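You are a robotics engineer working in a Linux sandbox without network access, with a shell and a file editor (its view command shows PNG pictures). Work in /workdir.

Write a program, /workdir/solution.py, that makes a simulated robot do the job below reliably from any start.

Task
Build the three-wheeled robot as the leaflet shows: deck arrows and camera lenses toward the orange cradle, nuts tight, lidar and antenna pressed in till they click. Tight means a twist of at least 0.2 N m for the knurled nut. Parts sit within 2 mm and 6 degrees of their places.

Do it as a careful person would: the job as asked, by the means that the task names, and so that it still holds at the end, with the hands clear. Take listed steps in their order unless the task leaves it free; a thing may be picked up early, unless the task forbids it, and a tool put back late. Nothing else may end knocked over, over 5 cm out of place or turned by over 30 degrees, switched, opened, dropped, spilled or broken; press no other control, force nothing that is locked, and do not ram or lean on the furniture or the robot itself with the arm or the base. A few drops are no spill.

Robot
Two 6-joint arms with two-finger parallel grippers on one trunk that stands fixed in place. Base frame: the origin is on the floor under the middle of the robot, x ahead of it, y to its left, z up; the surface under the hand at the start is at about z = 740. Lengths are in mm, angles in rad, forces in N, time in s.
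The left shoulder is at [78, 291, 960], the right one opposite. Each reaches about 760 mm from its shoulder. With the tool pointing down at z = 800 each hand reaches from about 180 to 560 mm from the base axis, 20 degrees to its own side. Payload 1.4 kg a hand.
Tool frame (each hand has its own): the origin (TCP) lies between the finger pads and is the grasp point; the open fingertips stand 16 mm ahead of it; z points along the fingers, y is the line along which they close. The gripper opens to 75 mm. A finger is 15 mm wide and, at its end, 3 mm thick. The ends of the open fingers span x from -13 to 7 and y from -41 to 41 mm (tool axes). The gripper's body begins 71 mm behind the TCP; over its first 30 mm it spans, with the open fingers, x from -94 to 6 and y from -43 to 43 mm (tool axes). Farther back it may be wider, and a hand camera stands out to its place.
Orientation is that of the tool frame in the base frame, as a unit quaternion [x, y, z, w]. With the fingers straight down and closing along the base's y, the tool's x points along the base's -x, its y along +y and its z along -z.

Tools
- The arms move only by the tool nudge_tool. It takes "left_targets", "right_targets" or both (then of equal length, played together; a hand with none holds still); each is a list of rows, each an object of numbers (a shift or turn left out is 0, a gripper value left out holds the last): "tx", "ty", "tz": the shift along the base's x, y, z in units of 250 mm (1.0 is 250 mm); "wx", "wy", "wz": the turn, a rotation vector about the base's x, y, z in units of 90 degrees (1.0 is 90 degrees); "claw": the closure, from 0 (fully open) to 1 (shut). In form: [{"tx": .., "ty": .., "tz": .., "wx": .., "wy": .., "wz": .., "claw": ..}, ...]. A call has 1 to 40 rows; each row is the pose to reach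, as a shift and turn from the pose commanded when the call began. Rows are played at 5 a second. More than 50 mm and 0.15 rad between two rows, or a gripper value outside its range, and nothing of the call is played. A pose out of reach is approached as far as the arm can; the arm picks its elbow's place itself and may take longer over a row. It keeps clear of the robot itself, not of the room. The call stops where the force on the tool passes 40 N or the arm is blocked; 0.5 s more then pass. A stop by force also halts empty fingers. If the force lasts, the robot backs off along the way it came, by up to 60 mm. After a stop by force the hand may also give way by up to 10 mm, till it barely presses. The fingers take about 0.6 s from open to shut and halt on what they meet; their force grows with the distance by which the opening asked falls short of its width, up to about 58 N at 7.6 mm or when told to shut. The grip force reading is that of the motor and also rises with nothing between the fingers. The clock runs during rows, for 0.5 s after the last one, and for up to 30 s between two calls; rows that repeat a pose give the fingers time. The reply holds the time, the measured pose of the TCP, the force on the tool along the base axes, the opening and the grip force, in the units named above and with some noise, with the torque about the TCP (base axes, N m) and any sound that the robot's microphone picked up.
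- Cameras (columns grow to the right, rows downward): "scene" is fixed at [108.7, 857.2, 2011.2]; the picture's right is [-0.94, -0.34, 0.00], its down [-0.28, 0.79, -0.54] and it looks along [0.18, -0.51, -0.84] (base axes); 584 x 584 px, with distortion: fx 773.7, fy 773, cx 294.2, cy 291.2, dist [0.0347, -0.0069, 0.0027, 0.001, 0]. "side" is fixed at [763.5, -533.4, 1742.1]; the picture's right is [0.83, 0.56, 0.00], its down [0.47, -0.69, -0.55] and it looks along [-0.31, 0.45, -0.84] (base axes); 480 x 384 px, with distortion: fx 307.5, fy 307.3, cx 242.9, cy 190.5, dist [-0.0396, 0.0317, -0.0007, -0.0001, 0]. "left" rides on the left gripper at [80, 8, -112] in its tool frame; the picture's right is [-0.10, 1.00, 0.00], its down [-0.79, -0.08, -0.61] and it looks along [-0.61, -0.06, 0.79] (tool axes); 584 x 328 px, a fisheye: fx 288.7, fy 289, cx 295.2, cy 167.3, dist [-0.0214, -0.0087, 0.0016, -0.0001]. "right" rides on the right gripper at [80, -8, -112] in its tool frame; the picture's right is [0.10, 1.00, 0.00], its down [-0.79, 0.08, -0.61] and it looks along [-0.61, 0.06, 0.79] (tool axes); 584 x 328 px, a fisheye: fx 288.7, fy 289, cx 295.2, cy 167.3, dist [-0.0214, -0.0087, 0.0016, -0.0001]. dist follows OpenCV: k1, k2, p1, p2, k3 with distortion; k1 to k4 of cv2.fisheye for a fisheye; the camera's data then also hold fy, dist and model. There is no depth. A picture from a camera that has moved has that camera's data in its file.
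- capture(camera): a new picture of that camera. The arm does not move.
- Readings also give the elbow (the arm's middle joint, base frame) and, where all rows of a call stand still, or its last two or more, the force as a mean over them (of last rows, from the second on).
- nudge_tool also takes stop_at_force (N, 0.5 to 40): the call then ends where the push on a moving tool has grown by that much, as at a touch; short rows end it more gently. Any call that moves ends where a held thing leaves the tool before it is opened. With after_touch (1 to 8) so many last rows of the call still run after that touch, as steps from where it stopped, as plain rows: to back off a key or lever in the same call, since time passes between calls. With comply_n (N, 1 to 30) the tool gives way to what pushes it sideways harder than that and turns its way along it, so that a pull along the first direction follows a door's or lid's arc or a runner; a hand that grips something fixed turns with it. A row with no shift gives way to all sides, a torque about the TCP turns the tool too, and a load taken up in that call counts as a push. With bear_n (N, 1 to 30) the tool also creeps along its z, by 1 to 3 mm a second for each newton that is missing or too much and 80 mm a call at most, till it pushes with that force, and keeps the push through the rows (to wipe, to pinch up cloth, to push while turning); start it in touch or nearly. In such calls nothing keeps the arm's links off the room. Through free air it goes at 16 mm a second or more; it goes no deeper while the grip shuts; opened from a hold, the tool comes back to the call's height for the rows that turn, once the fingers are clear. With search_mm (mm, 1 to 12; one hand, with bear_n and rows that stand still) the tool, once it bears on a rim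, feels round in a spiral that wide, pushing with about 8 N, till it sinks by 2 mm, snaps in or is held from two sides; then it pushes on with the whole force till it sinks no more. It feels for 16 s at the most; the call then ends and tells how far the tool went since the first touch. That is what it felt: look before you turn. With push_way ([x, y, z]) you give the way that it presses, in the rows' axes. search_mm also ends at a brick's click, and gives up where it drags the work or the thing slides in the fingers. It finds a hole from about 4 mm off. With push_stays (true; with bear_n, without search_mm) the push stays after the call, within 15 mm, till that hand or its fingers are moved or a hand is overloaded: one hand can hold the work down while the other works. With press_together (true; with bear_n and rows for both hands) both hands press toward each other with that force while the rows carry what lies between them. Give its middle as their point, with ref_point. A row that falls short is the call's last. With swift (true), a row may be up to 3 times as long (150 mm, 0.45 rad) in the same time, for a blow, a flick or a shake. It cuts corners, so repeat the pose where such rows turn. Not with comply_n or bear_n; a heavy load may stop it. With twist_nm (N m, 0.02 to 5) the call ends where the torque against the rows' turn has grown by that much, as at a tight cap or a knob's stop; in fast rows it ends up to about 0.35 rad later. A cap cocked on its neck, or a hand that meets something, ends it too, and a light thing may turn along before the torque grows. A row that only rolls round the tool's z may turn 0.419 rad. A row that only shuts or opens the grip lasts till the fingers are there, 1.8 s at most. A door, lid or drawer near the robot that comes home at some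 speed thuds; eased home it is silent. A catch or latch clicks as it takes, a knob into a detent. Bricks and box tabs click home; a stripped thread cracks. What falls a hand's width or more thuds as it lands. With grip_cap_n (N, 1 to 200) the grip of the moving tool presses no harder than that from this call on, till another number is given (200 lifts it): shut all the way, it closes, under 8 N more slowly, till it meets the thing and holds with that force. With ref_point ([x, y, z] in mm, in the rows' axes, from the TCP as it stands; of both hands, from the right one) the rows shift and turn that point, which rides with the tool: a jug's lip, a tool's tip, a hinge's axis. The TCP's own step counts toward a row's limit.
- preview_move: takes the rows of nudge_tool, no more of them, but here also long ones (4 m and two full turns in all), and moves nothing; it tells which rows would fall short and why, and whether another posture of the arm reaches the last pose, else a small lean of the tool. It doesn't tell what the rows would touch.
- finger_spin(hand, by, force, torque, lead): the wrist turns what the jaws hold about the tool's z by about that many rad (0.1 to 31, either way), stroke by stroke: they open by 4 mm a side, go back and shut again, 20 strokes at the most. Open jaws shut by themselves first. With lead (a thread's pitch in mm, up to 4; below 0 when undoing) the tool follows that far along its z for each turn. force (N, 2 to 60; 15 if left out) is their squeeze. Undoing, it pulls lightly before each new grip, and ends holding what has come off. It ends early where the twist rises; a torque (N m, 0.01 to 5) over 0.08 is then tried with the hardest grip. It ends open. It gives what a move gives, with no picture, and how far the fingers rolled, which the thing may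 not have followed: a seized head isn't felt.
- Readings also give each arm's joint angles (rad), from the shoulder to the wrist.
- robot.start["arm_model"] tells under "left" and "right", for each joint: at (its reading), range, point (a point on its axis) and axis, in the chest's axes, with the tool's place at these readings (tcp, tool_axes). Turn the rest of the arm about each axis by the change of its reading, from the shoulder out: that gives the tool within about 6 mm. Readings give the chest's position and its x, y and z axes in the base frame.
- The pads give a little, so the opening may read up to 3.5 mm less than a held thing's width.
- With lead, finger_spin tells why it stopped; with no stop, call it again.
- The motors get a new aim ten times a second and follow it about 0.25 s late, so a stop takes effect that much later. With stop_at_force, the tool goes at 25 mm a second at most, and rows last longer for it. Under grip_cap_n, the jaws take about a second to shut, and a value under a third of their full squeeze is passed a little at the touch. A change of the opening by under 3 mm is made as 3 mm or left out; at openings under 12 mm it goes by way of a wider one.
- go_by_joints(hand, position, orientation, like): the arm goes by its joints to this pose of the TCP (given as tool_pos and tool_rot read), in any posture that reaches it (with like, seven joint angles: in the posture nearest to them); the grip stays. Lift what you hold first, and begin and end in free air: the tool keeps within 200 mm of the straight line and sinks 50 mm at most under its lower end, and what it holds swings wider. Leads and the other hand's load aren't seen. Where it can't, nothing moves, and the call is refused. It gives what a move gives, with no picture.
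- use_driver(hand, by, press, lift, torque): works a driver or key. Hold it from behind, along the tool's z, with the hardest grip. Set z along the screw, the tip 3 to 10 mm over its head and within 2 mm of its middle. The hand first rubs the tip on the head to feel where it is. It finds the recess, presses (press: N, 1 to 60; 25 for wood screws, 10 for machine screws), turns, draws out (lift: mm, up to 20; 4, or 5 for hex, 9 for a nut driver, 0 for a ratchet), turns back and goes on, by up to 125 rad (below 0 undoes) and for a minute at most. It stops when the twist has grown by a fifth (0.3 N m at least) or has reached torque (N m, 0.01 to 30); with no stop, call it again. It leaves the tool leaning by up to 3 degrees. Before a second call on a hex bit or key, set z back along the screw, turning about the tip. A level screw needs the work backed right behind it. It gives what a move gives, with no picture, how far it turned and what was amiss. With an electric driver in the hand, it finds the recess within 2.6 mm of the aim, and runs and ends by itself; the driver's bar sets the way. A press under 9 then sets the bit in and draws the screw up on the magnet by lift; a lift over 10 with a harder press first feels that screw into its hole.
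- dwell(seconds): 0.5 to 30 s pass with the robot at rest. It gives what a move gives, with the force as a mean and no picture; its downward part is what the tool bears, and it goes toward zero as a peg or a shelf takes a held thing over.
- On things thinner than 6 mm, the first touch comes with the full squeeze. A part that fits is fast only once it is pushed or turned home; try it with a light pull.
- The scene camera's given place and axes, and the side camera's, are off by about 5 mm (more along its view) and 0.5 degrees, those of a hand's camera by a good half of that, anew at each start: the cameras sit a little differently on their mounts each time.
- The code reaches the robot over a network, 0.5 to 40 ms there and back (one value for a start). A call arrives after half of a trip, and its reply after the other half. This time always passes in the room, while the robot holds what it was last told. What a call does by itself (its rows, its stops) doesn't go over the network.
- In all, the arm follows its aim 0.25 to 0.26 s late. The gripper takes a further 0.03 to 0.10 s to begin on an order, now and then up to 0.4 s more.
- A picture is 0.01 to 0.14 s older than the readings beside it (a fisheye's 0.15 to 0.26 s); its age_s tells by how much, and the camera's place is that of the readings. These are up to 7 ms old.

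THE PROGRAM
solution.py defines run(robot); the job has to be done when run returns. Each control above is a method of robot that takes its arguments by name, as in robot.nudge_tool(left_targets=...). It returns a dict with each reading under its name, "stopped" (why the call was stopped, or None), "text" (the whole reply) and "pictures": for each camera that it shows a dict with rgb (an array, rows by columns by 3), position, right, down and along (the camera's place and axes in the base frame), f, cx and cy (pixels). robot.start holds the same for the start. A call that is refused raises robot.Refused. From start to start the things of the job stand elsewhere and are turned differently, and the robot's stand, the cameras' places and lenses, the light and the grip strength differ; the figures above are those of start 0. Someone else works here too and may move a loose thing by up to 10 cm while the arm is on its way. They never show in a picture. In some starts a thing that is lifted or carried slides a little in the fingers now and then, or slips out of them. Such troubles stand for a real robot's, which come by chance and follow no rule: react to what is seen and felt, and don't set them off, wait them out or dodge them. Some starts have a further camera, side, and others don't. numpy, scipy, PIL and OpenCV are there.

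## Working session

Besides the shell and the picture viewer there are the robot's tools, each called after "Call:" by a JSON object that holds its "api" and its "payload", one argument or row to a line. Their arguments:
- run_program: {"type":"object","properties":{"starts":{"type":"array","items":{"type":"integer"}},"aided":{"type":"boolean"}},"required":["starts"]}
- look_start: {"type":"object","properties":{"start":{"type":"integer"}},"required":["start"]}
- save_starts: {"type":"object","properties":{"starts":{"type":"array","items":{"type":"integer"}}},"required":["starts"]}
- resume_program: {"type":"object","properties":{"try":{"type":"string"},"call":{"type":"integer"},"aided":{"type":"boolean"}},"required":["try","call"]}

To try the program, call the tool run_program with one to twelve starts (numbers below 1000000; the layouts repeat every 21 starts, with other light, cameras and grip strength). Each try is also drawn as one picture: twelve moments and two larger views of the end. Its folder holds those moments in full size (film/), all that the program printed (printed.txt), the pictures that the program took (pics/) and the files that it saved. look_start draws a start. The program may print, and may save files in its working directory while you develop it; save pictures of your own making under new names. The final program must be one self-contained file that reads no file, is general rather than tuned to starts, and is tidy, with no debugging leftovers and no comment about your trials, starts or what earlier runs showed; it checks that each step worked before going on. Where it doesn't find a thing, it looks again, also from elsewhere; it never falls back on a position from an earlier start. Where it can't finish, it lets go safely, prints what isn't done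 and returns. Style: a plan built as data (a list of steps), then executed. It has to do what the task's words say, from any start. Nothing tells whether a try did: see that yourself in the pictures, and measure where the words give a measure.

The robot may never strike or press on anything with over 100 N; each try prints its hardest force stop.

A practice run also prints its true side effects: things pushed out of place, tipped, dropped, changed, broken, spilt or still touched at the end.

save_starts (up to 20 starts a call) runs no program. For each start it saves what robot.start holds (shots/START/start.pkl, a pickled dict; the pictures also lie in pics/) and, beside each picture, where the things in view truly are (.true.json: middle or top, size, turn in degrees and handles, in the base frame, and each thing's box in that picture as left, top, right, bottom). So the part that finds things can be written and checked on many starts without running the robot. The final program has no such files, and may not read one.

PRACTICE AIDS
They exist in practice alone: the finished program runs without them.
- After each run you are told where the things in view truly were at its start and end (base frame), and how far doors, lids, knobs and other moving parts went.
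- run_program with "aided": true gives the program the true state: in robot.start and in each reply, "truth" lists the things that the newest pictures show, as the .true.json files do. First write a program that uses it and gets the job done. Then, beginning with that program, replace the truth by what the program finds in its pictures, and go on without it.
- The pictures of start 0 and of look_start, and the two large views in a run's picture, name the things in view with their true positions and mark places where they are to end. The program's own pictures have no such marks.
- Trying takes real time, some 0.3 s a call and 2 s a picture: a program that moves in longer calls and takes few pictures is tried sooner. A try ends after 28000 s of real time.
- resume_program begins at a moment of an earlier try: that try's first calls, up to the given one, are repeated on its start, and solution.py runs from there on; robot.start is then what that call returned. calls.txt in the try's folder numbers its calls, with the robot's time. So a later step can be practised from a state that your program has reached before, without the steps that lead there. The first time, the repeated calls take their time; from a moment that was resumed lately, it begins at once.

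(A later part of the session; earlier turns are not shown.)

```bash
cd /workdir && cat src/f_arm.py src/k_plan.py
```

```text
# ---------------------------------------------------------------- moving the arms

OPEN, SHUT = 75.0, 1.0
STIFFNESS = np.array([80.0, 80, 80, 10, 10, 10])
# How far the joints trail their aims: against their motion, then for each N m of load against their motion and at rest.
DRAG, LOADED_DRAG, DROOP = radians([(0.36, 0.29, 0.2, 0.78, 0.78, 0.78), (0, 0.14, 0.18, 0.55, 1.1, 0), (0, -0.03, -0.05, -0.27, -0.86, 0)])
SCATTER = radians([0.06, 0.15, 0.12, 0.15, 0.12, 0.12])


class Trouble(Exception):
    """Something did not go as meant; the step may be tried again."""


def backed(tools, distance):
    """The tool poses drawn back as nearly straight up as the open fingers can without sweeping sideways."""
    closing = tools[..., :3, 1]
    return pose(at=distance * unit(UP - closing * closing[..., 2:])) @ tools


class Friction:
    """Learns how far an arm's joints trail their aims: a factor on each one's drag and droop, and the weight in the hand."""

    def __init__(self, hand):
        self.hand, self.factors, self.cov = hand, np.r_[np.ones(12), 0], np.diag(np.repeat([0.15, 0.5, 0], [6, 6, 1]) ** 2)

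    def terms(self, joints, ways):
        load, lift = gravity_load(self.hand, joints), jacobian(self.hand, joints, tool_at(self.hand, joints)[:3, 3])[2]
        return np.c_[np.diag(ways * (DRAG + LOADED_DRAG * abs(load))), np.diag(DROOP * load), lift / 1000 / STIFFNESS]

    def lag(self, joints, ways=0):
        return self.terms(joints, ways) @ self.factors

    def weigh(self, weight):
        self.factors[-1], self.cov[-1], self.cov[:, -1] = weight, 0, 0
        self.cov[-1, -1] = (0.5 * weight) ** 2

    def learn(self, joints, ways, lag):
        """Takes in the lags after a slow move. Folding or stretching the arm hardly moves the tool, and is followed loosely."""
        moved, folding = ways != 0, radians([0, 0.35, -0.8, 0.65, 0, 0])
        terms, noise = self.terms(joints, ways)[moved], (np.diag(1.7 * SCATTER) ** 2 + np.outer(folding, folding))[moved][:, moved]
        surprise = np.clip(lag[moved] - terms @ self.factors, -0.025, 0.025)
        gain = self.cov @ terms.T @ np.linalg.inv(terms @ self.cov @ terms.T + noise)
        self.factors += gain @ surprise
        self.cov += np.diag(np.repeat([0.015, 0.05, 0], [6, 6, 1]) ** 2) - gain @ terms @ self.cov


class Arm:
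    """Drives one arm by its joints. Friction makes each joint trail its aim, so the aim leads by what was learnt of that."""

    def __init__(self, rig, hand):
        self.rig, self.sight, self.hand = rig, rig.sight, hand
        self.aim, self.friction, self.stopped = self.reading, Friction(hand), False

    @property
    def reading(self):
        return self.sight.postures[self.hand].joints

    @property
    def joints(self):
        return self.sight.joints(self.hand)

    @property
    def tool(self):
        return self.sight.tool(self.hand)

    @property
    def opening(self):
        return self.sight.openings[self.hand]

    @property
    def load(self):
        return next((body for body in self.sight.bodies if body.hand == self.hand), None)

    def joints_for(self, tools):
        return joints_for(self.hand, inverse(self.sight.stand(self.hand)) @ tools)

    def tool_at(self, joints):
        return self.sight.stand(self.hand) @ tool_at(self.hand, joints)

    def jacobian(self, point):
        stand = self.sight.stand(self.hand)
        return twist_axes(stand) @ jacobian(self.hand, self.joints, carry(inverse(stand), point))

    def give(self, point):
        """How far the aims have to lead for each newton with which this point is to push down."""
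        return -self.jacobian(point)[2] / 1000 / STIFFNESS

    def outward(self, point):
        return unit((point - arm_base(self.hand)) * (1, 1, 0))

    def strain(self, joints):
        """A cost for postures near the joints' limits or at full stretch; infinite beyond."""
        read = joints - self.sight.belief.values[self.hand, "zero"]
        room = np.minimum(np.minimum(read, joints) - JOINT_LOW, JOINT_HIGH - np.maximum(read, joints))
        room[..., 2] = np.minimum(room[..., 2], read[..., 2] - 0.42)
        cost = (np.maximum(0.3 - room, 0) ** 2).sum(-1) * 15
        return np.where((room > 0.07).all(-1), cost, np.inf)

    def balls(self, joints, opening=None, loaded=True):
        """The balls of hand, load and arm at these postures."""
        local = hand_balls(self.hand, self.opening if opening is None else opening)
        if loaded and self.load:
            skin = carry(self.sight.belief.values[self.load], self.load.shape.skin[:int(20 + 2 * self.load.shape.radius)])
            local = np.vstack([local, np.c_[skin, np.full(len(skin), 3)]])
        links = link_balls(self.hand, joints)
        links[..., :3] = carry(self.sight.stand(self.hand), links[..., :3])
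        return np.concatenate([placed(self.tool_at(joints), local), links], -2)

    def play(self, rows, openings, **options):
        """Plays rows of aims, and the openings that are given by row."""
        for first in range(0, len(rows), 40):
            start, targets = tool_at(self.hand, self.aim), []
            for row, self.aim in enumerate(rows[first:first + 40], first):
                twist = twist_between(start, tool_at(self.hand, self.aim)) / np.repeat([250, np.pi / 2], 3)
                targets.append(dict(zip(("tx", "ty", "tz", "wx", "wy", "wz"), twist.tolist())))
                if openings.get(row) is not None:
                    targets[-1]["claw"] = float(np.clip(1 - openings[row] / OPEN, 0, 1))
            reply = self.rig.take_in(self.rig.robot.nudge_tool(**{self.hand + "_targets": targets}, **options))
            short = [key for key in reply if "out of reach" in key]
            if reply["stopped"] or short:
                trailing = 0 if reply["stopped"] else self.sight.postures[self.hand].factors[self.hand, "play"]
                self.aim, self.stopped = self.reading + self.friction.lag(self.joints, trailing), True
                raise Trouble(f"the {self.hand} arm was stopped: {reply['stopped'] or short[0]}")

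    def send(self, aims, pace=47, opening=None):
        """Plays these aims, with as many rows between them as the pace (mm a row) asks for. The fingers move from half way on."""
        rows, last = [], self.aim
        for aim in aims:
            tools = tool_at(self.hand, np.linspace(last, aim, 9))
            speed = 8 * norm([twist_between(a, b).reshape(2, 3) for a, b in zip(tools, tools[1:])], axis=2).max(0)
            count = int(max(speed[0] / pace, speed[1] / min(0.14, pace / 150))) + 1
            rows += list(np.linspace(last, aim, count + 1)[1:])
            last = aim
        rows += [last] * (pace > 20)
        self.play(rows, {max(len(rows) - 2, 0) // 2: opening})

    def lead(self, path):
        """Aims that take the true joints along the path, and the way that each joint goes last."""
        play = self.sight.postures[self.hand].factors[self.hand, "play"]
        last, lag, ways, aims = self.joints, self.aim - self.reading, np.zeros(6), []
        for goal in path:
            moving = abs(goal - last) > 2e-4
            ways, play = (np.where(moving, np.sign(goal - last), old) for old in (ways, play))
            wanted = np.where(moving, self.friction.lag(goal, ways), lag)
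            if not aims:
                turning = np.where(moving, self.friction.lag(last, ways), lag) - lag
                aims += [self.aim + 0.85 * turning] * bool((abs(turning) > 0.007).any())
            aims.append(goal - self.sight.joint_error(self.sight.factors(self.hand, goal, play)) + wanted)
            last, lag = goal, wanted
        return aims, ways

    def follow(self, path, pace=47, touching=False, opening=None):
        """Moves the true joints along the path; slowly in free air, this also teaches how much they trail."""
        before, (aims, ways) = self.reading, self.lead(path)
        self.send(aims + aims[-1:], pace, opening)
        if pace <= 20 and not touching:
            self.friction.learn(self.joints, ways * ((self.reading - before) * ways > 0.002), self.aim - self.reading)

    def swing(self, path, opening):
        """Sets the fingers and goes on from the path's first posture at one a row. It aims wide of the bends, which the arm cuts."""
        aims = self.lead([*(path[1:-1] - 0.55 * np.diff(path, 2, axis=0)), path[-1]])[0]
        self.play([*aims, aims[-1]], {0: opening}, swift=True)

    def line(self, goal, step=12):
        """Joint angles along the straight way to this pose of the tool."""
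        start = self.tool
        twist = twist_between(start, goal)
        count = int(max(norm(twist[:3]) / step, norm(twist[3:]) / 0.1)) + 1
        path = self.joints_for(np.array([twisted(start, twist * (k + 1) / count) for k in range(count)]))
        if not np.isfinite(path).all():
            raise Trouble(f"the {self.hand} arm does not reach that far")
        return path

    def rise(self, height, pace=20):
        """Draws the hand back by this much, or as far as it reaches."""
        path = self.joints_for((shift(z=np.linspace(0, height, 8)[1:]) @ self.tool) if self.load
                               else np.array([backed(self.tool, part * height / 7) for part in range(1, 8)]))
        reached = np.isfinite(path).all(1) & (path[:, 2] > 0.45)
        self.follow(path[reached] if reached.all() else [*path[reached], self.joints - (0, height / 500, 0, 0, 0, 0)], pace)

    def settle(self, goal, weights, tries, touching=False, usable=range(6)):
        """Brings the tool so near the goal that the weighted twist is under 1, moving as few joints as will do."""
        for _ in range(tries):
            miss = weights @ twist_between(self.tool, goal)
            if norm(miss) < 1:
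                return True
            slopes = weights @ self.jacobian(self.tool[:3, 3])
            choices = []
            for chosen in (list(chosen) for count in range(len(usable)) for chosen in itertools.combinations(usable, count + 1)):
                step, part = np.zeros(6), slopes[:, chosen]
                step[chosen] = np.linalg.solve(part.T @ part + 30 * np.eye(len(chosen)), part.T @ miss)
                choices.append((norm(miss - slopes @ step) ** 2 + norm(part * SCATTER[chosen]) ** 2, step))
            self.follow([self.joints + min(choices, key=lambda choice: choice[0])[1]], 10, touching)
        return norm(weights @ twist_between(self.tool, goal)) < 1

    def relax(self):
        """Puts each aim in the middle of its joint's dead band, so that the hand stays put when it lets go."""
        self.send([self.reading + self.friction.lag(self.joints)], pace=15)

    def reset(self):
        """Makes the aim known again after a stop, by sending the arm to where it is."""
        if self.stopped:
            reply, aim = self.rig.reply, self.reading
            with suppress(self.rig.robot.Refused):
                self.rig.take_in(self.rig.robot.go_by_joints(hand=self.hand, position=list(reply[self.hand + "_tool_pos"]),
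                                                             orientation=list(reply[self.hand + "_tool_rot"]),
                                                             like=list(reply[self.hand + "_joint angles"])))
                self.aim, self.stopped = aim, False

    def grip(self, opening):
        self.play([self.aim] * 2, {0: opening})


class Rig:
    """The robot: its readings, its cameras and its two arms."""

    def __init__(self, robot):
        self.robot, self.sight, self.clicks, self.floor = robot, Sight(), 0, BENCH + 140
        self.take_in(robot.start)
        self.arms = {hand: Arm(self, hand) for hand in HANDS}
        self.fixed_cameras = [camera for camera in ("scene", "side") if camera in robot.start["pictures"]]

    def take_in(self, reply):
        """Reads the joints, made finer by the tool's pose, which is rounded less."""
        for hand in HANDS:
            read, side = reply[hand + "_joint angles"], SIDE[hand]
            joints = np.array([side * read[0], read[1], read[3], read[4], side * (read[5] - np.pi / 2), side * read[6]])
            tool = pose(Rotation.from_quat(reply[hand + "_tool_rot"]).as_matrix(), reply[hand + "_tool_pos"])
            weights = 1 / np.repeat([0.14, 0.001], 3)
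            slopes = jacobian(hand, joints, tool[:3, 3]) * weights[:, None]
            miss = twist_between(tool_at(hand, joints), tool) * weights
            joints += np.linalg.solve(slopes.T @ slopes + np.eye(6) / 0.0004 ** 2, slopes.T @ miss)
            self.sight.read(hand, joints, reply[hand + "_gripper_width"])
        self.reply, self.still = reply, False
        self.clicks += "snap" in reply["text"] or "click" in reply["text"]
        if (extra := [line for line in reply["text"].split("\n") if not line.startswith(("left_", "right_", "chest", "t:", "stops so far", "left joints", "right joints"))]): note("TEXT", extra)  #dbg
        return reply

    def rest(self):
        """Lets the joints come to rest."""
        if not self.still:
            self.take_in(self.robot.dwell(seconds=0.5))
            self.still = True

    def capture(self, camera):
        self.rest()
        return self.sight.take(camera, self.robot.capture(camera=camera)["pictures"][camera])

    def other(self, arm):
        return next(other for other in self.arms.values() if other is not arm)


# ---------------------------------------------------------------- the job

PLAN = [
    *(Step("drive", "chassis", third @ shift(78, 0, 45), 11.4) for third in THIRDS),
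    *(Step("short", "chassis", third @ shift(-STUD_OUT, 0, 45), 101, (0, 12, 24, 36)) for third in THIRDS),
    Step("lower", "chassis", shift(z=60), 71, (0, 10, 20)),
    Step("computer", "lower", shift(52.1, 0, 4), 7, finish="centre"),
    Step("battery", "lower", shift(-8.1, 0, 4), 12, finish="centre"),
    *(Step("long", "chassis", third @ shift(-STUD_OUT, 0, 89), 67, (0, 12, 24, 36)) for third in THIRDS),
    Step("upper", "chassis", shift(z=114), 17),
    *(Step("nut", "chassis", third @ shift(-STUD_OUT, 0, 118), 13, (6.7,), "screw") for third in THIRDS),
    Step("antenna", "upper", shift(-30.2, 52, 12.6), 8, (2,), "press", 3),
    Step("lidar", "upper", shift(z=8.7), 8.3, (2,), "push", 3),
    Step("stereo", "upper", shift(57.9, 0, 4), 7, finish="centre"),
]


def run(robot):
    hands, todo = Hands(Eyes(Rig(robot))), list(PLAN)
    try:
        hands.eyes.calibrate()
        hands.eyes.survey()
        checkpoint(hands.eyes, "surveyed")  #dbg
        while todo:
            note("=== STEP", len(PLAN) - len(todo), todo[0].kind)  #dbg
            hands.place(todo[0])
            todo.pop(0)
            checkpoint(hands.eyes)  #dbg
    except (Trouble, robot.Refused) as trouble:
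        print(f"Giving up: {trouble}.")
        with suppress(Trouble, robot.Refused):
            hands.recover(todo[0])
    for arm in hands.rig.arms.values():
        with suppress(Trouble, robot.Refused):
            park(arm)
    print("Not fitted: " + ", ".join(KINDS[step.kind].name for step in todo) if todo else "The robot is built.")
```

```bash
cd /workdir && cat src/g_space.py src/h_eyes.py
```

```text
# ---------------------------------------------------------------- room to move

FAR = 45.0
PARKED = {hand: np.array([-0.45 * SIDE[hand], -0.15, 1.75, 1.2, 0, 0]) for hand in HANDS}


class Space:
    """What one arm must keep clear of: the bench, the bodies that it does not hold, and further balls."""

    def __init__(self, arm, skip=(), balls=np.zeros((0, 4))):
        self.arm, self.balls, self.things = arm, balls, []
        for body in arm.sight.bodies:
            if body.hand != arm.hand and body not in skip:
                frame = arm.sight.where(body)
                corners = carry(frame, body.shape.corners)
                self.things.append((body.shape, inverse(frame), corners.min(0) - FAR, corners.max(0) + FAR))

    @classmethod
    def beside(cls, arm, postures=None, skip=()):
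        """The space that the other arm leaves, where it is and where it is going to be."""
        other = arm.rig.other(arm)
        balls = other.balls(np.array([other.joints, *([] if postures is None else postures)]), loaded=False)
        coarse = np.concatenate([balls[:, :-11:9], balls[:, -11:]], 1)
        return cls(arm, skip, coarse.reshape(-1, 4) + (0, 0, 0, 14 if postures is None else 32))

    def gaps(self, balls, floor=None):
        """How far each ball is from everything, up to FAR."""
        flat = balls.reshape(-1, 4).astype(np.float32)
        middles, radii = flat[:, :3], flat[:, 3]
        gaps = np.minimum(middles[:, 2] - radii - (floor or self.arm.rig.floor), FAR)
        lows, highs = (middles - radii[:, None]).T.copy(), (middles + radii[:, None]).T.copy()
        lowest, highest = lows.min(1), highs.max(1)

        def within(low, high):
            if (lowest > high).any() or (highest < low).any():
                return []
            return np.flatnonzero(((highs > low[:, None]) & (lows < high[:, None])).all(0))

        for shape, back, low, high in self.things:
            near = within(low, high)
            if len(near):
                gaps[near] = np.minimum(gaps[near], shape.distance(carry(back, middles[near])) - radii[near])
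        if len(self.balls):
            reach = self.balls[:, 3:] + FAR
            near = within((self.balls[:, :3] - reach).min(0), (self.balls[:, :3] + reach).max(0))
            if len(near):
                apart = (cdist(middles[near], self.balls[:, :3]) - self.balls[:, 3]).min(1)
                gaps[near] = np.minimum(gaps[near], apart - radii[near])
        return gaps.reshape(balls.shape[:-1])

    def clearance(self, postures, opening=None, loaded=True):
        """The least gap at each posture. The robot guards its trunk by the aims that it is given, so these keep off it too."""
        arm = self.arm
        gaps = self.gaps(arm.balls(postures, opening, loaded)).min(-1)
        aimed = tool_at(arm.hand, postures + arm.reading - arm.joints)
        near = aimed[:, 0, 3] < 350
        if near.any():
            balls = placed(aimed[near], hand_balls(arm.hand, arm.opening if opening is None else opening)[::-3])
            trunk = SHAPES["trunk"].distance(balls[..., :3].reshape(-1, 3)).reshape(len(balls), -1) - balls[..., 3]
            gaps[near] = np.minimum(gaps[near], trunk.min(1) - 12)
        return gaps

    def route(self, goal, opening=None, wanted=22):
        """Joint angles from here to the goal, straight or by way of higher postures."""
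        arm, random = self.arm, self.arm.sight.random
        start = arm.joints
        ends = self.clearance(np.array([start, goal]), opening)

        def raised(joints, height):
            higher = arm.joints_for(shift(z=height) @ arm.tool_at(joints))
            return higher if np.isfinite(arm.strain(higher)) else joints - (0, height / 450, 0, 0, 0, 0)

        def drawn_in(joints, share):
            return joints + share * (np.r_[joints[0], PARKED[arm.hand][1:4], joints[4:]] - joints)

        ways = [[], *([raised(start, a), raised(goal, b)] for a, b in
                      ((50, 50), (100, 50), (50, 100), (100, 100), (160, 100), (100, 160), (160, 160), (220, 220)))]
        ways += [[raised(start, height), drawn_in(start, share), drawn_in(goal, share), raised(goal, height)]
                 for share in (0.6, 1) for height in (50, 120)]
        ways += [[start + (aside, -0.1, 0, 0, 0, 0), drawn_in(start, 0.7) + (aside, 0, 0, 0, 0, 0), raised(goal, 100)] for aside in (-0.25, 0.25)]
        ways += [[raised(start, random.uniform(0, 120)), drawn_in((start + goal) / 2, random.random()) + random.normal(0, 0.3, 6),
                  raised(goal, random.uniform(0, 120))] for _ in range(25)]
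        best, best_lack = None, np.inf
        for way in ways:
            if way and not np.isfinite(arm.strain(np.array(way))[1:-1]).all():
                continue
            corners = np.array([start, *way, goal])
            counts = (abs(np.diff(corners, axis=0)) @ (550, 550, 400, 250, 170, 110) / 25).astype(int) + 1
            path = np.vstack([np.linspace(a, b, n + 1)[1:] for a, b, n in zip(corners, corners[1:], counts)])
            places = arm.tool_at(np.vstack([start, path]))[:, :3, 3]
            run = np.cumsum(norm(np.diff(places, axis=0), axis=1))
            needed = np.minimum(wanted, np.minimum(ends[0] + 0.25 * run, ends[1] + 0.25 * (run[-1] - run)) - 2)
            lack = (needed - self.clearance(path, opening)).max()
            if lack < best_lack:
                best, best_lack = corners[1:], lack
            if lack <= 0:
                break
        if best_lack > 0.45 * wanted:
            raise Trouble(f"the {arm.hand} arm finds no way")
        return best

    def viewpoint(self, target, near, far, slope, unlike=(), roll=None, wanted=24):
        """A posture whose camera sees the target from about this slope, and from another side than these directions."""
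        arm, count = self.arm, 4000
        low, high = np.array([(-25, -25, -45, -100, 19, -16), (25, 62, 45, 100, 29, 16)])
        heading, tilt, side, rolled, up, across = radians(arm.sight.random.uniform(low, high, (count, 6))).T
        heading += np.arctan2(*(target - arm_base(arm.hand))[1::-1])
        tools = turn("z", heading) @ turn("y", np.pi - tilt) @ turn("x", side) @ turn("z", rolled)
        ways = (tools @ turn("y", -up) @ turn("x", across))[:, :3, 2]
        distance = arm.sight.random.uniform(near, far, count)
        tools[:, :3, 3] = target - ways * distance[:, None] - tools[:, :3, :3] @ (80, -8 * SIDE[arm.hand], -112)
        postures = arm.joints_for(tools)
        cost = (arm.strain(postures) + distance / 120 + 0.2 * norm(postures - arm.joints, axis=1)
                + ((np.arcsin(-ways[:, 2]) - radians(slope)) / 0.35) ** 2)
        cost += sum(3 * (ways @ other) ** 2 for other in unlike) + (0 if roll is None else 4 * (postures[:, 5] - roll) ** 2)
        order, best, least = np.argsort(cost)[:np.isfinite(cost).sum()], None, np.inf
        for first in range(0, min(len(order), 1200), 60):
            chunk = order[first:first + 60]
            if cost[chunk[0]] > least:
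                break
            lines = target - ways[chunk, None] * np.linspace(45, distance[chunk], 14).T[..., None]
            hidden = self.gaps(np.concatenate([lines, np.full(lines.shape[:2] + (1,), 6)], -1), BENCH).min(1) < 0
            total = np.where(self.clearance(postures[chunk]) > wanted, cost[chunk] + 4 * hidden, np.inf)
            if total.min() < least:
                best, least = chunk[total.argmin()], total.min()
        if best is None:
            raise Trouble(f"the {arm.hand} hand finds no place to look from")
        return postures[best]


def park(arm):
    arm.reset()
    if abs(arm.joints - PARKED[arm.hand]).max() > 0.1:
        arm.follow(Space.beside(arm).route(PARKED[arm.hand]))


def travel(arm, goal, opening=None):
    """Takes the arm to this posture; the other one makes way if need be."""
    if not np.isfinite(goal).all():
        raise Trouble(f"the {arm.hand} arm does not reach that far")
    arm.reset()
    other, path, widest = arm.rig.other(arm), None, max(arm.opening, opening or 0)
    if Space.beside(other, goal[None]).clearance(other.joints[None])[0] > 20:
        with suppress(Trouble):
            path = Space.beside(arm).route(goal, widest)
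    if path is None:
        park(other)
        path = Space.beside(arm).route(goal, widest)
    arm.follow(path, opening=opening)
# ---------------------------------------------------------------- looking

KIT = {"lower": 1, "upper": 1, "battery": 1, "computer": 1, "drive": 3, "long": 3, "nut": 3,
       "lidar": 1, "stereo": 1, "antenna": 1, "short": 3}
SWEEP = [(-120, 170), (-130, 440), (70, 470), (230, 420), (190, 150)]


class Eyes:
    """Takes the cameras where they are needed, and keeps the list of bodies true to what they show."""

    def __init__(self, rig):
        self.rig, self.sight, self.album, self.chassis, self.faced, self.hints = rig, rig.sight, [], None, [], {}

    def parts(self, kind):
        return [body for body in self.sight.bodies if body.kind == kind]

    def missing(self):
        return [kind for kind, count in KIT.items() for _ in range(count - len(self.parts(kind)))]

    def keep(self, count):
        """Drops all but the last pictures."""
        while len(self.album) > count:
            self.sight.forget(self.album.pop(0))

    def shoot(self, camera):
        """A new picture, by which the camera's place is corrected from what is built so far."""
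        picture = self.rig.capture(camera)
        self.album.append(picture)
        self.keep(30)
        for body in self.sight.bodies:
            if body is self.chassis or body.seated and body.kind in ("lower", "upper"):
                self.sight.fit(picture, body)
        return picture

    def jostle(self, distance, degrees):
        """Allows for what is built having shifted and turned in the jig, in which it has some play."""
        built = [self.chassis, *(body for body in self.sight.bodies if body.seated)]
        self.sight.nudge(built, np.zeros(3), spread(distance, distance, 0.02, 0.02, 0.02, degrees))

    def look(self, arm, target, near, far, slope, space=None, **wishes):
        travel(arm, (space or Space(arm)).viewpoint(np.array(target, float), near, far, slope, **wishes))
        return self.shoot(arm.hand)

    def nearest_arm(self, point):
        return min(self.rig.arms.values(), key=lambda arm: norm(arm_base(arm.hand) - point) + 1000 * bool(arm.load))

    def calibrate(self):
        """Finds the chassis, and learns from it how the arms and cameras truly stand."""
        sight = self.sight
        for heading in (1.05, 1.25, 0.85, 1.1):
            pictures = []
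            for arm in self.rig.arms.values():
                travel(arm, PARKED[arm.hand] + (SIDE[arm.hand] * heading, 0, 0, 0, 0, 0))
                pictures.append(self.shoot(arm.hand))
            for picture in pictures:
                for finger in sight.fingers[picture.camera][:2]:
                    sight.fit(picture, finger)
            found = [found for picture in pictures for found in Search(sight, [picture]).candidates("station")[:1]]
            for frame, _, _ in sorted(found, key=lambda found: -found[2]):
                before = sight.belief.copy()
                chassis = sight.add("station", shift(*frame[:3, 3]) @ STATION, spread(35, 35, 0.01, 0.01, 0.01, 8))
                if all(sight.fit(picture, chassis, 0.6) for picture in pictures):
                    self.chassis = chassis
                    break
                sight.forget(chassis)
                sight.belief = before
            if self.chassis:
                break
        else:
            raise Trouble("the chassis is not to be seen")
        sight.station = sight.where(self.chassis) @ STATION
        for arm in self.rig.arms.values():
            for roll, slope in ((-70, 60), (0, 75), (70, 45)):
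                picture = self.look(arm, carry(sight.where(self.chassis), (0, 0, 40)), 270, 340, slope, roll=radians(roll))
                for finger in sight.fingers[arm.hand][:2]:
                    sight.fit(picture, finger)
        sight.station = sight.where(self.chassis) @ STATION
        self.chassis.kind, self.chassis.shape = "chassis", SHAPES["chassis"]
        for kind, frame in (("jig", sight.where(self.chassis)), ("racks", sight.station)):
            sight.tie(sight.add(kind, frame, np.eye(6)), self.chassis, frame, spread(0.3, 0.3, 0.1, 0.01, 0.01, 0.05))
        Search(sight, self.album).find("leaflet")

    def sweep(self):
        """Pictures of the whole bench."""
        for arm in self.rig.arms.values():
            for x, y in SWEEP:
                target = carry(self.sight.station, (x, -SIDE[arm.hand] * y, 0)) + self.sight.random.normal(size=3) * (20, 20, 0)
                with suppress(Trouble):
                    self.look(arm, target, 300, 460, 60)
            travel(arm, PARKED[arm.hand])
        for camera in self.rig.fixed_cameras:
            self.shoot(camera)

    def search(self):
        """Looks in the pictures at hand for whatever is not known; tells whether all is known then."""
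        search = Search(self.sight, self.album, self.hints)
        for kind in ["leaflet"] * (not self.parts("leaflet")) + self.missing():
            body = search.find(kind)
            note("found", kind, body and self.sight.where(body)[:3, 3])  #dbg
        return not self.missing()

    def survey(self):
        for _ in range(2):
            self.sweep()
            if self.search():
                break
        self.rig.floor = BENCH
        self.keep(0)

    def check(self, picture, *wanted):
        """Fits the loose parts that are near in the picture, and looks for those that are gone; tells whether none was."""
        sight, gone = self.sight, []
        for body in sorted(sight.bodies, key=lambda body: -body.shape.radius):
            if body.kind in KIT and not body.seated and not body.hand:
                gain, area = sight.presence(picture, body)
                if body in wanted or area > 300:
                    if gain < -0.8 or sight.fit(picture, body, 0.4) == 0 and (gain < 0.3 or body in wanted):
                        gone.append(body)
            elif body in wanted:
                sight.fit(picture, body, 0.4)
        if gone:
            self.relocate(gone)
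        return not gone

    def relocate(self, bodies):
        """Looks for these parts anew: first round where they were, then all over the bench."""
        places = [self.sight.where(body)[:3, 3] for body in bodies]
        note("relocate", [body.kind for body in bodies], places)  #dbg
        for body in bodies:
            self.sight.forget(body)
        self.keep(1)
        self.rig.floor = BENCH + 60
        for place in places[:3]:
            ways = []
            for slope in (70, 45):
                picture = self.look(self.nearest_arm(place), (*place[:2], BENCH + 20), 300, 420, slope, unlike=ways)
                ways.append(self.sight.where(picture)[:3, 2])
        if self.search():
            self.rig.floor = BENCH
        else:
            self.survey()

    def face(self, body):
        """Tells the stereo camera's front from its back by the lighter strip under its lenses."""
        sight, evidence, ways = self.sight, 0, []
        patches = np.array([[(11.45, y, z) for y in np.linspace(-half, half, 9) for z in heights]
                            for half, heights in ((25, (3.5, 5.5, 7.5)), (12, (15, 18, 21)))])
        for _ in range(4):
            frame = sight.where(body)
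            picture = self.look(self.nearest_arm(frame[:3, 3]), carry(frame, body.shape.middle), 200, 340, 40,
                                unlike=[frame[:3, 1]] * 3 + ways)
            if not self.check(picture, body):
                return
            camera = inverse(sight.where(body)) @ sight.where(picture)
            side = np.sign(camera[0, 3])
            points = carry(inverse(camera), patches * (side, 1, 1))
            pixels, depth = picture.pixels(points), norm(points, axis=2)
            seen = picture.shows(pixels) & (sight.cast(picture, unit(points).reshape(-1, 3))[0].reshape(depth.shape) > depth - 2)
            if seen.mean(1).min() > 0.4:
                strip, panel = (np.median(row[mask]) for row, mask in zip(sample(picture.tones, pixels)[..., 0], seen))
                evidence += side * np.clip(np.log(strip / panel) / 0.2 - 1, -1, 1) * abs(unit(camera[:3, 3])[0])
                note("face", side, np.log(strip / panel), evidence, camera[:3, 3])  #dbg
            if abs(evidence) > 0.45:
                break
            ways = [sight.where(picture)[:3, 2]]
        if evidence < 0:
            sight.belief.values[body] = sight.belief.values[body] @ HALF_TURNS[1]
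        self.faced.append(body)
```

```bash
cd /workdir && cat tmp/p4.py tmp/p1.py dev/build.py dev/m_full.py dev/m_x5.py dev/m_x6.py n; ls runs
```

```text
exec(open('/workdir/tmp/p1.py').read().split("if __name__")[0])
H=None
for lay,kind in ((18,'computer'),(9,'computer'),(13,'computer'),(10,'battery'),(13,'stereo'),(9,'nut')):
    eyes,C=world(lay); rig=eyes.rig; S=rig.sight
    if H is None: H=Hands(eyes)
    H.eyes,H.rig,H.sight=eyes,rig,S; P=H.planner; P.rig,P.sight=rig,S
    body=max(eyes.parts(kind),key=lambda b:S.where(b)[0,3]); f=S.where(body); t=time.time()
    h=P.haul(body,0)
    d=(f[:3,3]-arm_base(h[0].hand if h else 'left'))[:2]; long=f[:2,1]
    print(lay,kind,f[:2,3],'r %.0f long axis off radial %.0f'%(norm(d),np.degrees(np.arccos(abs(unit(d)@long)))),'t %.1f'%(time.time()-t), _NOTES[-1] if h else None)
exec(open('/workdir/dev/dv.py').read()); ECHO=False
class R: pass
def world(lay):
    r=R(); r.start=load(lay); rig=Rig(r); S=rig.sight; rig.floor=BENCH; z=spread(*[.01]*6)
    for h in HANDS: S.belief.values[h,'base']=pose(at=arm_base(h))
    c=centre(lay); c=(round((c[0]-25)/50)*50+25,round((c[1]-30)/50)*50+30)
    S.station=shift(*c,BENCH); C=S.station@STATION; eyes=Eyes(rig); eyes.chassis=S.add('chassis',C,z); S.add('jig',C,z); S.add('racks',S.station,z); S.add('leaflet',shift(c[0]+215,c[1],BENCH),z)
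    for k,T in map(truthpose,things(lay)): S.add(k,T,z)
    S.add('antenna',S.station@shift(90,-391,14),z); S.add('lidar',shift(400,-680,BENCH),z); S.add('nut',shift(300,-680,BENCH),z)
    return eyes,C
if __name__=='__main__':
  H=None
  for lay in map(int,sys.argv[1:]):
    eyes,C=world(lay); rig=eyes.rig; S=rig.sight; t=time.time()
    if H is None: H=Hands(eyes)
    H.eyes,H.rig,H.sight=eyes,rig,S; P=H.planner; P.rig,P.sight=rig,S; out=[]; t=time.time()
    for step in PLAN:
        kind=step.kind; bodies=[b for b in eyes.parts(kind) if not b.seated]
        if not bodies: out.append(kind[:3]+':none'); S.add(kind,H.seat_frame(step),spread(*[.01]*6)).seated=True; continue
        body=H.candidates(step)[0]; s=''
        for hop in range(5):
            _NOTES.clear()
            try: m=P.plan(body,*H.seat_frames(step),step.entry+14,0)
            except Trouble: s+='NOWAY'+_NOTES[-1].split('pick')[1].replace(' ','_'); break
            if m is None:
                p=S.where(body); h=P.haul(body)
                if h: s+=f'drag{h[0].hand[0]}({h[2][0]:.0f},{h[2][1]:.0f})'; S.belief.values[body]=pose(at=h[2])@p; continue
                s+=f'NOPICK({p[0,3]:.0f},{p[1,3]:.0f},y{np.degrees(np.arctan2(p[1,0],p[0,0])):.0f})'; break
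            s+=m.arm.hand[0].upper(); S.belief.values[body]=m.target
            if m.final: s+=f'{m.cost:.0f}'; break
        if step.finish=='screw':
            S.belief.values[body]=H.seat_frame(step)
            try: s+=f's{np.degrees(P.stroke(body,H.seat_frame(step))[2]):.0f}'
            except Trouble: s+='NOSTROKE'
        out.append(kind[:2]+':'+s); S.belief.values[body]=H.seat_frame(step); body.seated=True
    print(lay,C[:2,3],f'{time.time()-t:.0f}s',' '.join(out),flush=True)
#!/usr/bin/env python
"""build.py            -> final solution.py (no #dbg lines)
build.py MAIN.py [k=v] -> dev solution.py with tail and dev_main from MAIN.py"""
import sys,glob,re
src="\n\n".join(open(f).read().strip("\n")+"\n" for f in sorted(glob.glob('/workdir/src/*.py')))
if len(sys.argv)<2:
    src="".join(l for l in src.splitlines(True) if not l.rstrip().endswith('#dbg'))
else:
    src+=open('/workdir/dev/tail.py').read()+"\n"+open(sys.argv[1]).read()+"\n"+"".join(a+"\n" for a in sys.argv[2:])
compile(src,'solution.py','exec')
open('/workdir/solution.py','w').write(src); print('built',src.count("\n"),'lines')
def dev_main(robot): _final_run(robot)
exec(open("/workdir/dev/m_main.py").read())
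STEPS = (); MAX_MISHAPS = 1; TIME_CAP = 900
def dev_main(robot):
    if RESUME: eyes = resume(*RESUME)
    else:
        eyes = Eyes(Rig(robot)); eyes.calibrate(); eyes.survey(); checkpoint(eyes, "surveyed")
    hands = Hands(eyes)
    for k in (7, 8, 18):
        step = PLAN[k]
        for _ in range(3):
            body = eyes.parts(step.kind)[0]
            if hands.planner.plan(body, *hands.seat_frames(Step(step.kind, "chassis", shift(z=64), 7)), 20, 0): break
            note("=== DRAG", step.kind, eyes.sight.where(body)[:3, 3])
            hands.drag(body); note("now at", eyes.sight.where(eyes.parts(step.kind)[0])[:3].round(2).tolist())
    for k in STEPS:
        note("=== STEP", k); hands.place(PLAN[k]); checkpoint(eyes)
exec(open("/workdir/dev/m_main.py").read())
STEPS = (); MAX_MISHAPS = 1; TIME_CAP = 900
def dev_main(robot):
    if RESUME: eyes = resume(*RESUME)
    else:
        eyes = Eyes(Rig(robot)); eyes.calibrate(); eyes.survey(); checkpoint(eyes, "surveyed")
    hands = Hands(eyes)
    for k in STEPS:
        note("=== STEP", k); hands.place(PLAN[k]); checkpoint(eyes)
#!/bin/bash
# n [run] [grep -v pattern]: short notes of a run
d=$(ls -d /workdir/runs/${1:-}* | tail -1); echo $d; grep -v " fit \|candidate\|found ${2:+\\|$2}" $d/notes.txt | sed 's/  */ /g' | cut -c1-${W:-200}
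003_start21
004_start0
005_start12
006_start9
007_start38
008_start38
009_start17
010_start10
010_start2
010_start7
011_start10
011_start2
012_start0
012_start10
012_start12
012_start13
012_start3
012_start5
012_start7
012_start9
013_start14
014_start14
015_start14
016_start14
017_start14
018_start14
019_start14
020_start14
021_start14
022_start14
023_start14
024_start14
025_start14
026_start14
027_start11
028_start16
029_start16
030_start14
031_start13
032_start13
033_start13
```

```bash
cd /workdir && cat src/a_math.py | sed -n 1,160p; cat dev/dv.py dev/tail.py dev/m_main.py
```

```text
"""Builds the three-wheeled robot of the leaflet with two soft arms.

Every part has a model of convex solids. Fitting these models to the edges in the pictures tells where
the parts are and, in the same filter, how far the arms truly are from their readings. A planner picks
hand and grasp so that both the pick and the seat can be reached, by way of the bench where need be.
PLAN lists the leaflet's steps; each is checked by eye and by feel before the next one begins.
Lengths are in mm, angles in rad unless a name or a call says degrees.
"""
import itertools
from contextlib import suppress
from dataclasses import dataclass

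import cv2
import numpy as np
from numpy import radians
from numpy.lib.stride_tricks import sliding_window_view
from numpy.linalg import norm
from scipy.spatial import ConvexHull
from scipy.spatial.distance import cdist
from scipy.spatial.transform import Rotation

BENCH = 740.0
UP = np.array([0.0, 0.0, 1.0])
HANDS = ("left", "right")


# ---------------------------------------------------------------- poses

def pose(rotation=np.eye(3), at=(0, 0, 0)):
    rotation, at = np.asarray(rotation, float), np.asarray(at, float)
    out = np.zeros(np.broadcast_shapes(rotation.shape[:-2], at.shape[:-1]) + (4, 4))
    out[..., :3, :3], out[..., :3, 3], out[..., 3, 3] = rotation, at, 1
    return out


def turn(axis, angle):
    """The pose (or poses) turned about x, y or z."""
    angle = np.asarray(angle, float)
    i, j = {"x": (1, 2), "y": (2, 0), "z": (0, 1)}[axis]
    out = np.tile(np.eye(4), angle.shape + (1, 1))
    out[..., i, i] = out[..., j, j] = np.cos(angle)
    out[..., j, i], out[..., i, j] = np.sin(angle), -np.sin(angle)
    return out


def shift(x=0.0, y=0.0, z=0.0):
    return pose(at=np.stack(np.broadcast_arrays(x, y, z), -1))


def inverse(frame):
    back = np.swapaxes(frame[..., :3, :3], -1, -2)
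    return pose(back, -(back @ frame[..., :3, 3:])[..., 0])


def carry(frame, points):
    """Points of a frame (or of each of several) in the frame's parent."""
    return np.asarray(points, float) @ np.swapaxes(frame[..., :3, :3], -1, -2) + (
        frame[..., None, :3, 3] if frame.ndim > 2 else frame[:3, 3])


def spin(vector):
    return Rotation.from_rotvec(vector).as_matrix()


def twisted(frame, twist):
    """The frame shifted by twist[:3] and turned about its own origin by twist[3:], in its parent's axes."""
    return pose(spin(twist[..., 3:]) @ frame[:3, :3], frame[:3, 3] + twist[..., :3])


def twist_between(start, end):
    return np.r_[end[:3, 3] - start[:3, 3], Rotation.from_matrix(end[:3, :3] @ start[:3, :3].T).as_rotvec()]


def twist_at(offset):
    """Takes a twist to a point that lies at this offset from the twist's own."""
    out = np.eye(6)
    out[:3, 3:] = np.cross(np.eye(3), offset).T
    return out


def twist_axes(frame):
    return np.kron(np.eye(2), frame[:3, :3])


def unit(vectors):
    return vectors / np.maximum(norm(vectors, axis=-1, keepdims=True), 1e-12)


def spread(*sigmas):
    """Covariance of a pose from its spread in x, y, z (mm) and about x, y, z (degrees)."""
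    return np.diag(np.r_[sigmas[:3], radians(sigmas[3:])] ** 2)


# ---------------------------------------------------------------- arm geometry

SIDE = {"left": -1, "right": 1}
JOINT_LOW = np.array([-2.55, -1.535, 0.035, -1.535, -1.535, -2.059])
JOINT_HIGH = np.array([2.55, 2.059, 3.054, 1.535, 1.535, 2.059])
LINKS = np.array([(0, 0, 0), (20, 0, 0), (0, 0, 264), (-60, 0, 245), (0, 0, 74), (0, 0, 0), (44, 0, 166.3)], float)
JOINT_AXES = "zyyyxz"


def arm_base(hand):
    return np.array([60.0, -300.0 * SIDE[hand], 960.0])


def arm_frames(hand, joints):
    """The frames of the six joints and of the tool."""
    frame, frames = pose(at=arm_base(hand)), []
    for k, axis in enumerate(JOINT_AXES):
        frame = frame @ pose(at=LINKS[k]) @ turn(axis, joints[..., k])
        frames.append(frame)
    return frames + [frame @ pose(at=LINKS[6])]


def tool_at(hand, joints):
    return arm_frames(hand, joints)[-1]


def jacobian(hand, joints, point):
    frames = arm_frames(hand, joints)
    axes = np.array([frame[:3, "xyz".index(axis)] for frame, axis in zip(frames, JOINT_AXES)])
    levers = point - np.array([frame[:3, 3] for frame in frames[:6]])
    return np.vstack([np.cross(axes, levers).T, axes.T])


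def joints_for(hand, tool):
    """Joint angles for tool poses; nan where the arm is too short."""
    wrist = tool[..., :3, 3] - tool[..., :3, :3] @ LINKS[6] - arm_base(hand)
    heading = np.arctan2(wrist[..., 1], wrist[..., 0])
    m = turn("z", -heading) @ tool
    pitch = np.arctan2(m[..., 0, 2], m[..., 2, 2]) % (2 * np.pi)
    out = np.hypot(wrist[..., 0], wrist[..., 1]) - LINKS[1, 0] - LINKS[4, 2] * np.sin(pitch)
    high = wrist[..., 2] - LINKS[4, 2] * np.cos(pitch)
    upper, fore = norm(LINKS[2]), norm(LINKS[3])
    cosine = (out ** 2 + high ** 2 - upper ** 2 - fore ** 2) / (2 * upper * fore)
    bend = np.arccos(np.where(abs(cosine) <= 1, cosine, np.nan))
    shoulder = np.arctan2(out, high) - np.arctan2(fore * np.sin(bend), upper + fore * np.cos(bend))
    elbow = bend + np.arctan2(-LINKS[3, 0], LINKS[3, 2])
    return np.stack([heading, shoulder, elbow, pitch - shoulder - elbow,
                     -np.arcsin(np.clip(m[..., 1, 2], -1, 1)), np.arctan2(m[..., 1, 0], m[..., 1, 1])], -1)


def gravity_load(hand, joints):
    """Roughly the arm's own weight on each joint, N m."""
    frames = arm_frames(hand, joints)
    masses = [(1, 1.4, (0, 0, 132)), (2, 1.0, (-45, 0, 125)), (3, 0.45, (45, 0, 65)), (5, 0.9, (3, 0, 50))]
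    load = np.zeros(6)
    for link, mass, middle in masses:
        load[:link + 1] -= 0.00981 * mass * jacobian(hand, joints, carry(frames[link], middle))[2, :link + 1]
    return load


import sys,pickle,glob,json,time,os
sys.path.insert(0,'/workdir/dev')
for f in sorted(glob.glob('/workdir/src/*.py'))+['/workdir/dev/tail.py']: exec(compile(open(f).read(),f,'exec'))
from base import runlog,pics,load,things,save
ECHO=True; SAVE=False
def rundir(run):
    a=str(run).split('_'); return glob.glob(f'/workdir/runs/{int(a[0]):03d}_'+('start'+a[1] if len(a)>1 else '*'))[0]
def tape(run):
    L=pickle.load(open(rundir(run)+'/tape.pkl','rb'))
    for e in L:
        for p in e[2].get('pictures',{}).values(): p['rgb']=cv2.imdecode(np.frombuffer(p['rgb'],np.uint8),1)
    return L
def state(run,n): return thaw(open(f'{rundir(run)}/state_{n}.bin','rb').read())
class Replay:
    """feeds the recorded replies in order, whatever is asked"""
    class Refused(Exception): pass
    class End(BaseException): pass
    def __init__(s,L,i=0,stop=None): s.L=L; s.i=i; s.start=L[i][2]; s.stop=stop or len(L)-1
    def __getattr__(s,name):
        def call(**kw):
            if s.i>=s.stop: raise Replay.End()
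            s.i+=1; e=s.L[s.i]
            assert e[0]==name and set(e[1])>={k for k in kw if 'targets' in k} and e[1].get('camera')==kw.get('camera'),(s.i,e[0],list(e[1]),name,list(kw))
            return e[2]
        return call
def rd(S,r):
    for h in HANDS:
        q=np.array(r[h+'_joint angles']); s=SIDE[h]; q=np.array([s*q[0],q[1],q[3],q[4],s*(q[5]-np.pi/2),s*q[6]])
        S.read(h,q,r[h+'_gripper_width'])
def draw(S,pic,bodies,sc=2,label=''):
    im=cv2.resize((255*(pic.rgb/255.)**.75).astype(np.uint8),None,fx=sc,fy=sc,interpolation=cv2.INTER_CUBIC)
    for b in bodies:
        e=S.edges(pic,b,1500)
        if e is None: continue
        for p,t in zip(e.pixels,e.trust):
            x,y=np.round((p+.5)*sc-.5).astype(int); im[y:y+1+(sc>2),x:x+1+(sc>2)]=(0,255,0) if t>.9 else (255,0,255)
    cv2.putText(im,str(label),(4,14),0,.5,(255,255,0),1); return im
def sheet(ims,cols,path='/workdir/tmp/a.png'):
    H=max(i.shape[0] for i in ims);W=max(i.shape[1] for i in ims); m=np.zeros(((len(ims)+cols-1)//cols*H,cols*W,3),np.uint8)
    for k,i in enumerate(ims): m[k//cols*H:k//cols*H+i.shape[0],k%cols*W:k%cols*W+i.shape[1]]=i
    save(path,m)
def truthpose(t):
    n=t['name']; c=np.array(t['centre']); Y=turn('z',radians(t['yaw'])); P=pose(at=c)@Y
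    if n=='drive unit': return 'drive',P@turn('y',-radians(min(t['tilt'],11.5)))@shift(6)
    if 'spacer' in n: return n.split()[0],P@turn('x',radians(t['tilt']))
    if 'deck' in n: return n.split()[0],P@turn('z',-np.pi/2)@shift(z=-t['size'][2]/2)
    k={'robot battery':'battery','robot computer':'computer','stereo camera':'stereo','knurled nut':'nut'}[n]
    return k,P@turn('z',-np.pi/2)@shift(z=-t['size'][2]/2)
CENTRES={0:(425,-20),4:(475,-70),6:(475,30)}
def centre(lay):
    if lay%21 in CENTRES: return CENTRES[lay%21]
    c=[t['centre'] for t in things(lay%21) if t['name']=='upper deck'][0]; return c[0]-45,c[1]+235

def views(run):
    """yields (index, camera, picture data, last readings) and every reading in between via cb"""
    L=tape(run); return L
class Feed:
    """walks a tape: readings go into the rig, pictures are returned"""
    def __init__(s,run,rig=None,i=0):
        s.L=tape(run); s.i=i; s.start=s.L[0][2]; s.rig=rig or Rig(s); s.S=s.rig.sight
    def next(s):
        while s.i+1<len(s.L):
            s.i+=1; n,kw,r,_=s.L[s.i]
            if n=='capture': return s.S.take(kw['camera'],r['pictures'][kw['camera']])
            if 'refused' not in r: s.rig.take_in(r)
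def last_state(run):
    return state(run,max(int(f.split('_')[-1][:-4]) for f in glob.glob(rundir(run)+'/state_*.bin')))
def start_of(run): return int(rundir(run).split('start')[-1])


# ======================================================================== dev tail
import pickle, time, traceback, io, base64, zlib, os
np.set_printoptions(precision=2, suppress=True, linewidth=220)
_T0 = time.time(); _NOTES = []; _TAPE = None
def _fmt(a):
    if isinstance(a, (float, np.floating)): return f"{a:.2f}"
    if isinstance(a, (list, tuple)): return "(" + " ".join(_fmt(b) for b in a) + ")"
    return str(a)
def note(*a):
    _NOTES.append(f"[{len(_TAPE.log) - 1 + _TAPE.base if _TAPE else 0} {time.time() - _T0:.0f}s] " + " ".join(_fmt(b) for b in a))
    if ECHO: print(_NOTES[-1])
ECHO = False; TIME_CAP = 5400; MAX_MISHAPS = 4
class Tape:
    def __init__(s, robot):
        s._r = robot; s.start = robot.start; s.Refused = robot.Refused; s.base = 0
        s.log = [("start", {}, s.slim(robot.start), 0)]; s.spent = 0
    def slim(s, r):
        r = dict(r)
        if "pictures" in r:
            r["pictures"] = {c: {**p, "rgb": cv2.imencode(".png", np.asarray(p["rgb"]))[1].tobytes()} for c, p in r["pictures"].items()}
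        return r
    def __getattr__(s, name):
        def call(**kw):
            t = time.time()
            if t - _T0 > TIME_CAP: raise SystemExit("time cap")
            try: r = getattr(s._r, name)(**kw)
            except s.Refused as e:
                s.log.append((name, kw, {"refused": str(e)}, time.time() - t)); note("REFUSED", name, e); raise
            s.log.append((name, kw, s.slim(r), time.time() - t)); s.spent += time.time() - t
            return r
        return call
class _P(pickle.Pickler):
    def persistent_id(s, o):
        if isinstance(o, type) and globals().get(o.__name__) is o and o.__module__ == Trouble.__module__: return ("g", o.__name__)
        if isinstance(o, Shape):
            for k, v in SHAPES.items():
                if v is o: return ("s", k)
        if isinstance(o, Tape): return ("r", 0)
class _U(pickle.Unpickler):
    def persistent_load(s, i): return globals()[i[1]] if i[0] == "g" else SHAPES[i[1]] if i[0] == "s" else _TAPE
def freeze(o):
    f = io.BytesIO(); _P(f).dump(o); return zlib.compress(f.getvalue(), 1)
def thaw(b): return _U(io.BytesIO(zlib.decompress(b))).load()
def checkpoint(o, name=""):
    if SAVE:
        n = len(_TAPE.log) - 1 + _TAPE.base
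        open(f"state_{n}.bin", "wb").write(freeze(o)); note("checkpoint", name)
SAVE = True
_final_run = globals().get("run")
def run(robot):
    global _TAPE
    _TAPE = Tape(robot)
    try: dev_main(_TAPE)
    except BaseException:
        note(traceback.format_exc()); print(traceback.format_exc()[-300:])
    finally:
        pickle.dump(_TAPE.log, open("tape.pkl", "wb")); open("notes.txt", "w").write("\n".join(_NOTES) + "\n")
        print(f"calls {len(_TAPE.log) - 1} pics {sum(e[0] == 'capture' for e in _TAPE.log)} real {time.time() - _T0:.0f}s in calls {_TAPE.spent:.0f}s")
RESUME = None; FIRST = 0; LAST = 19
def resume(run, n):
    import glob
    _TAPE.base = n
    eyes = thaw(open(glob.glob(f"/workdir/runs/{run}*/state_{n}.bin")[0], "rb").read())
    for k, v in dict(clicks=0, still=False).items(): eyes.rig.__dict__.setdefault(k, v)
    for h, arm in eyes.rig.arms.items(): arm.__dict__.setdefault('friction', Friction(h)); arm.__dict__.setdefault('stopped', False)
    eyes.__dict__.setdefault('faced', [])
    if not eyes.parts("jig"):
        S = eyes.sight; f = S.where(eyes.chassis); S.tie(S.add("jig", f, np.eye(6)), eyes.chassis, f, spread(0.3, 0.3, 0.1, 0.01, 0.01, 0.05))
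    return eyes
def dev_main(robot):
    if RESUME: eyes = resume(*RESUME)
    else:
        eyes = Eyes(Rig(robot))
        eyes.calibrate(); eyes.survey(); checkpoint(eyes, "surveyed")
    hands = Hands(eyes)
    for k, step in list(enumerate(PLAN))[FIRST:LAST]:
        note("=== STEP", k, step.kind)
        hands.place(step); checkpoint(eyes, f"done {k}")
```

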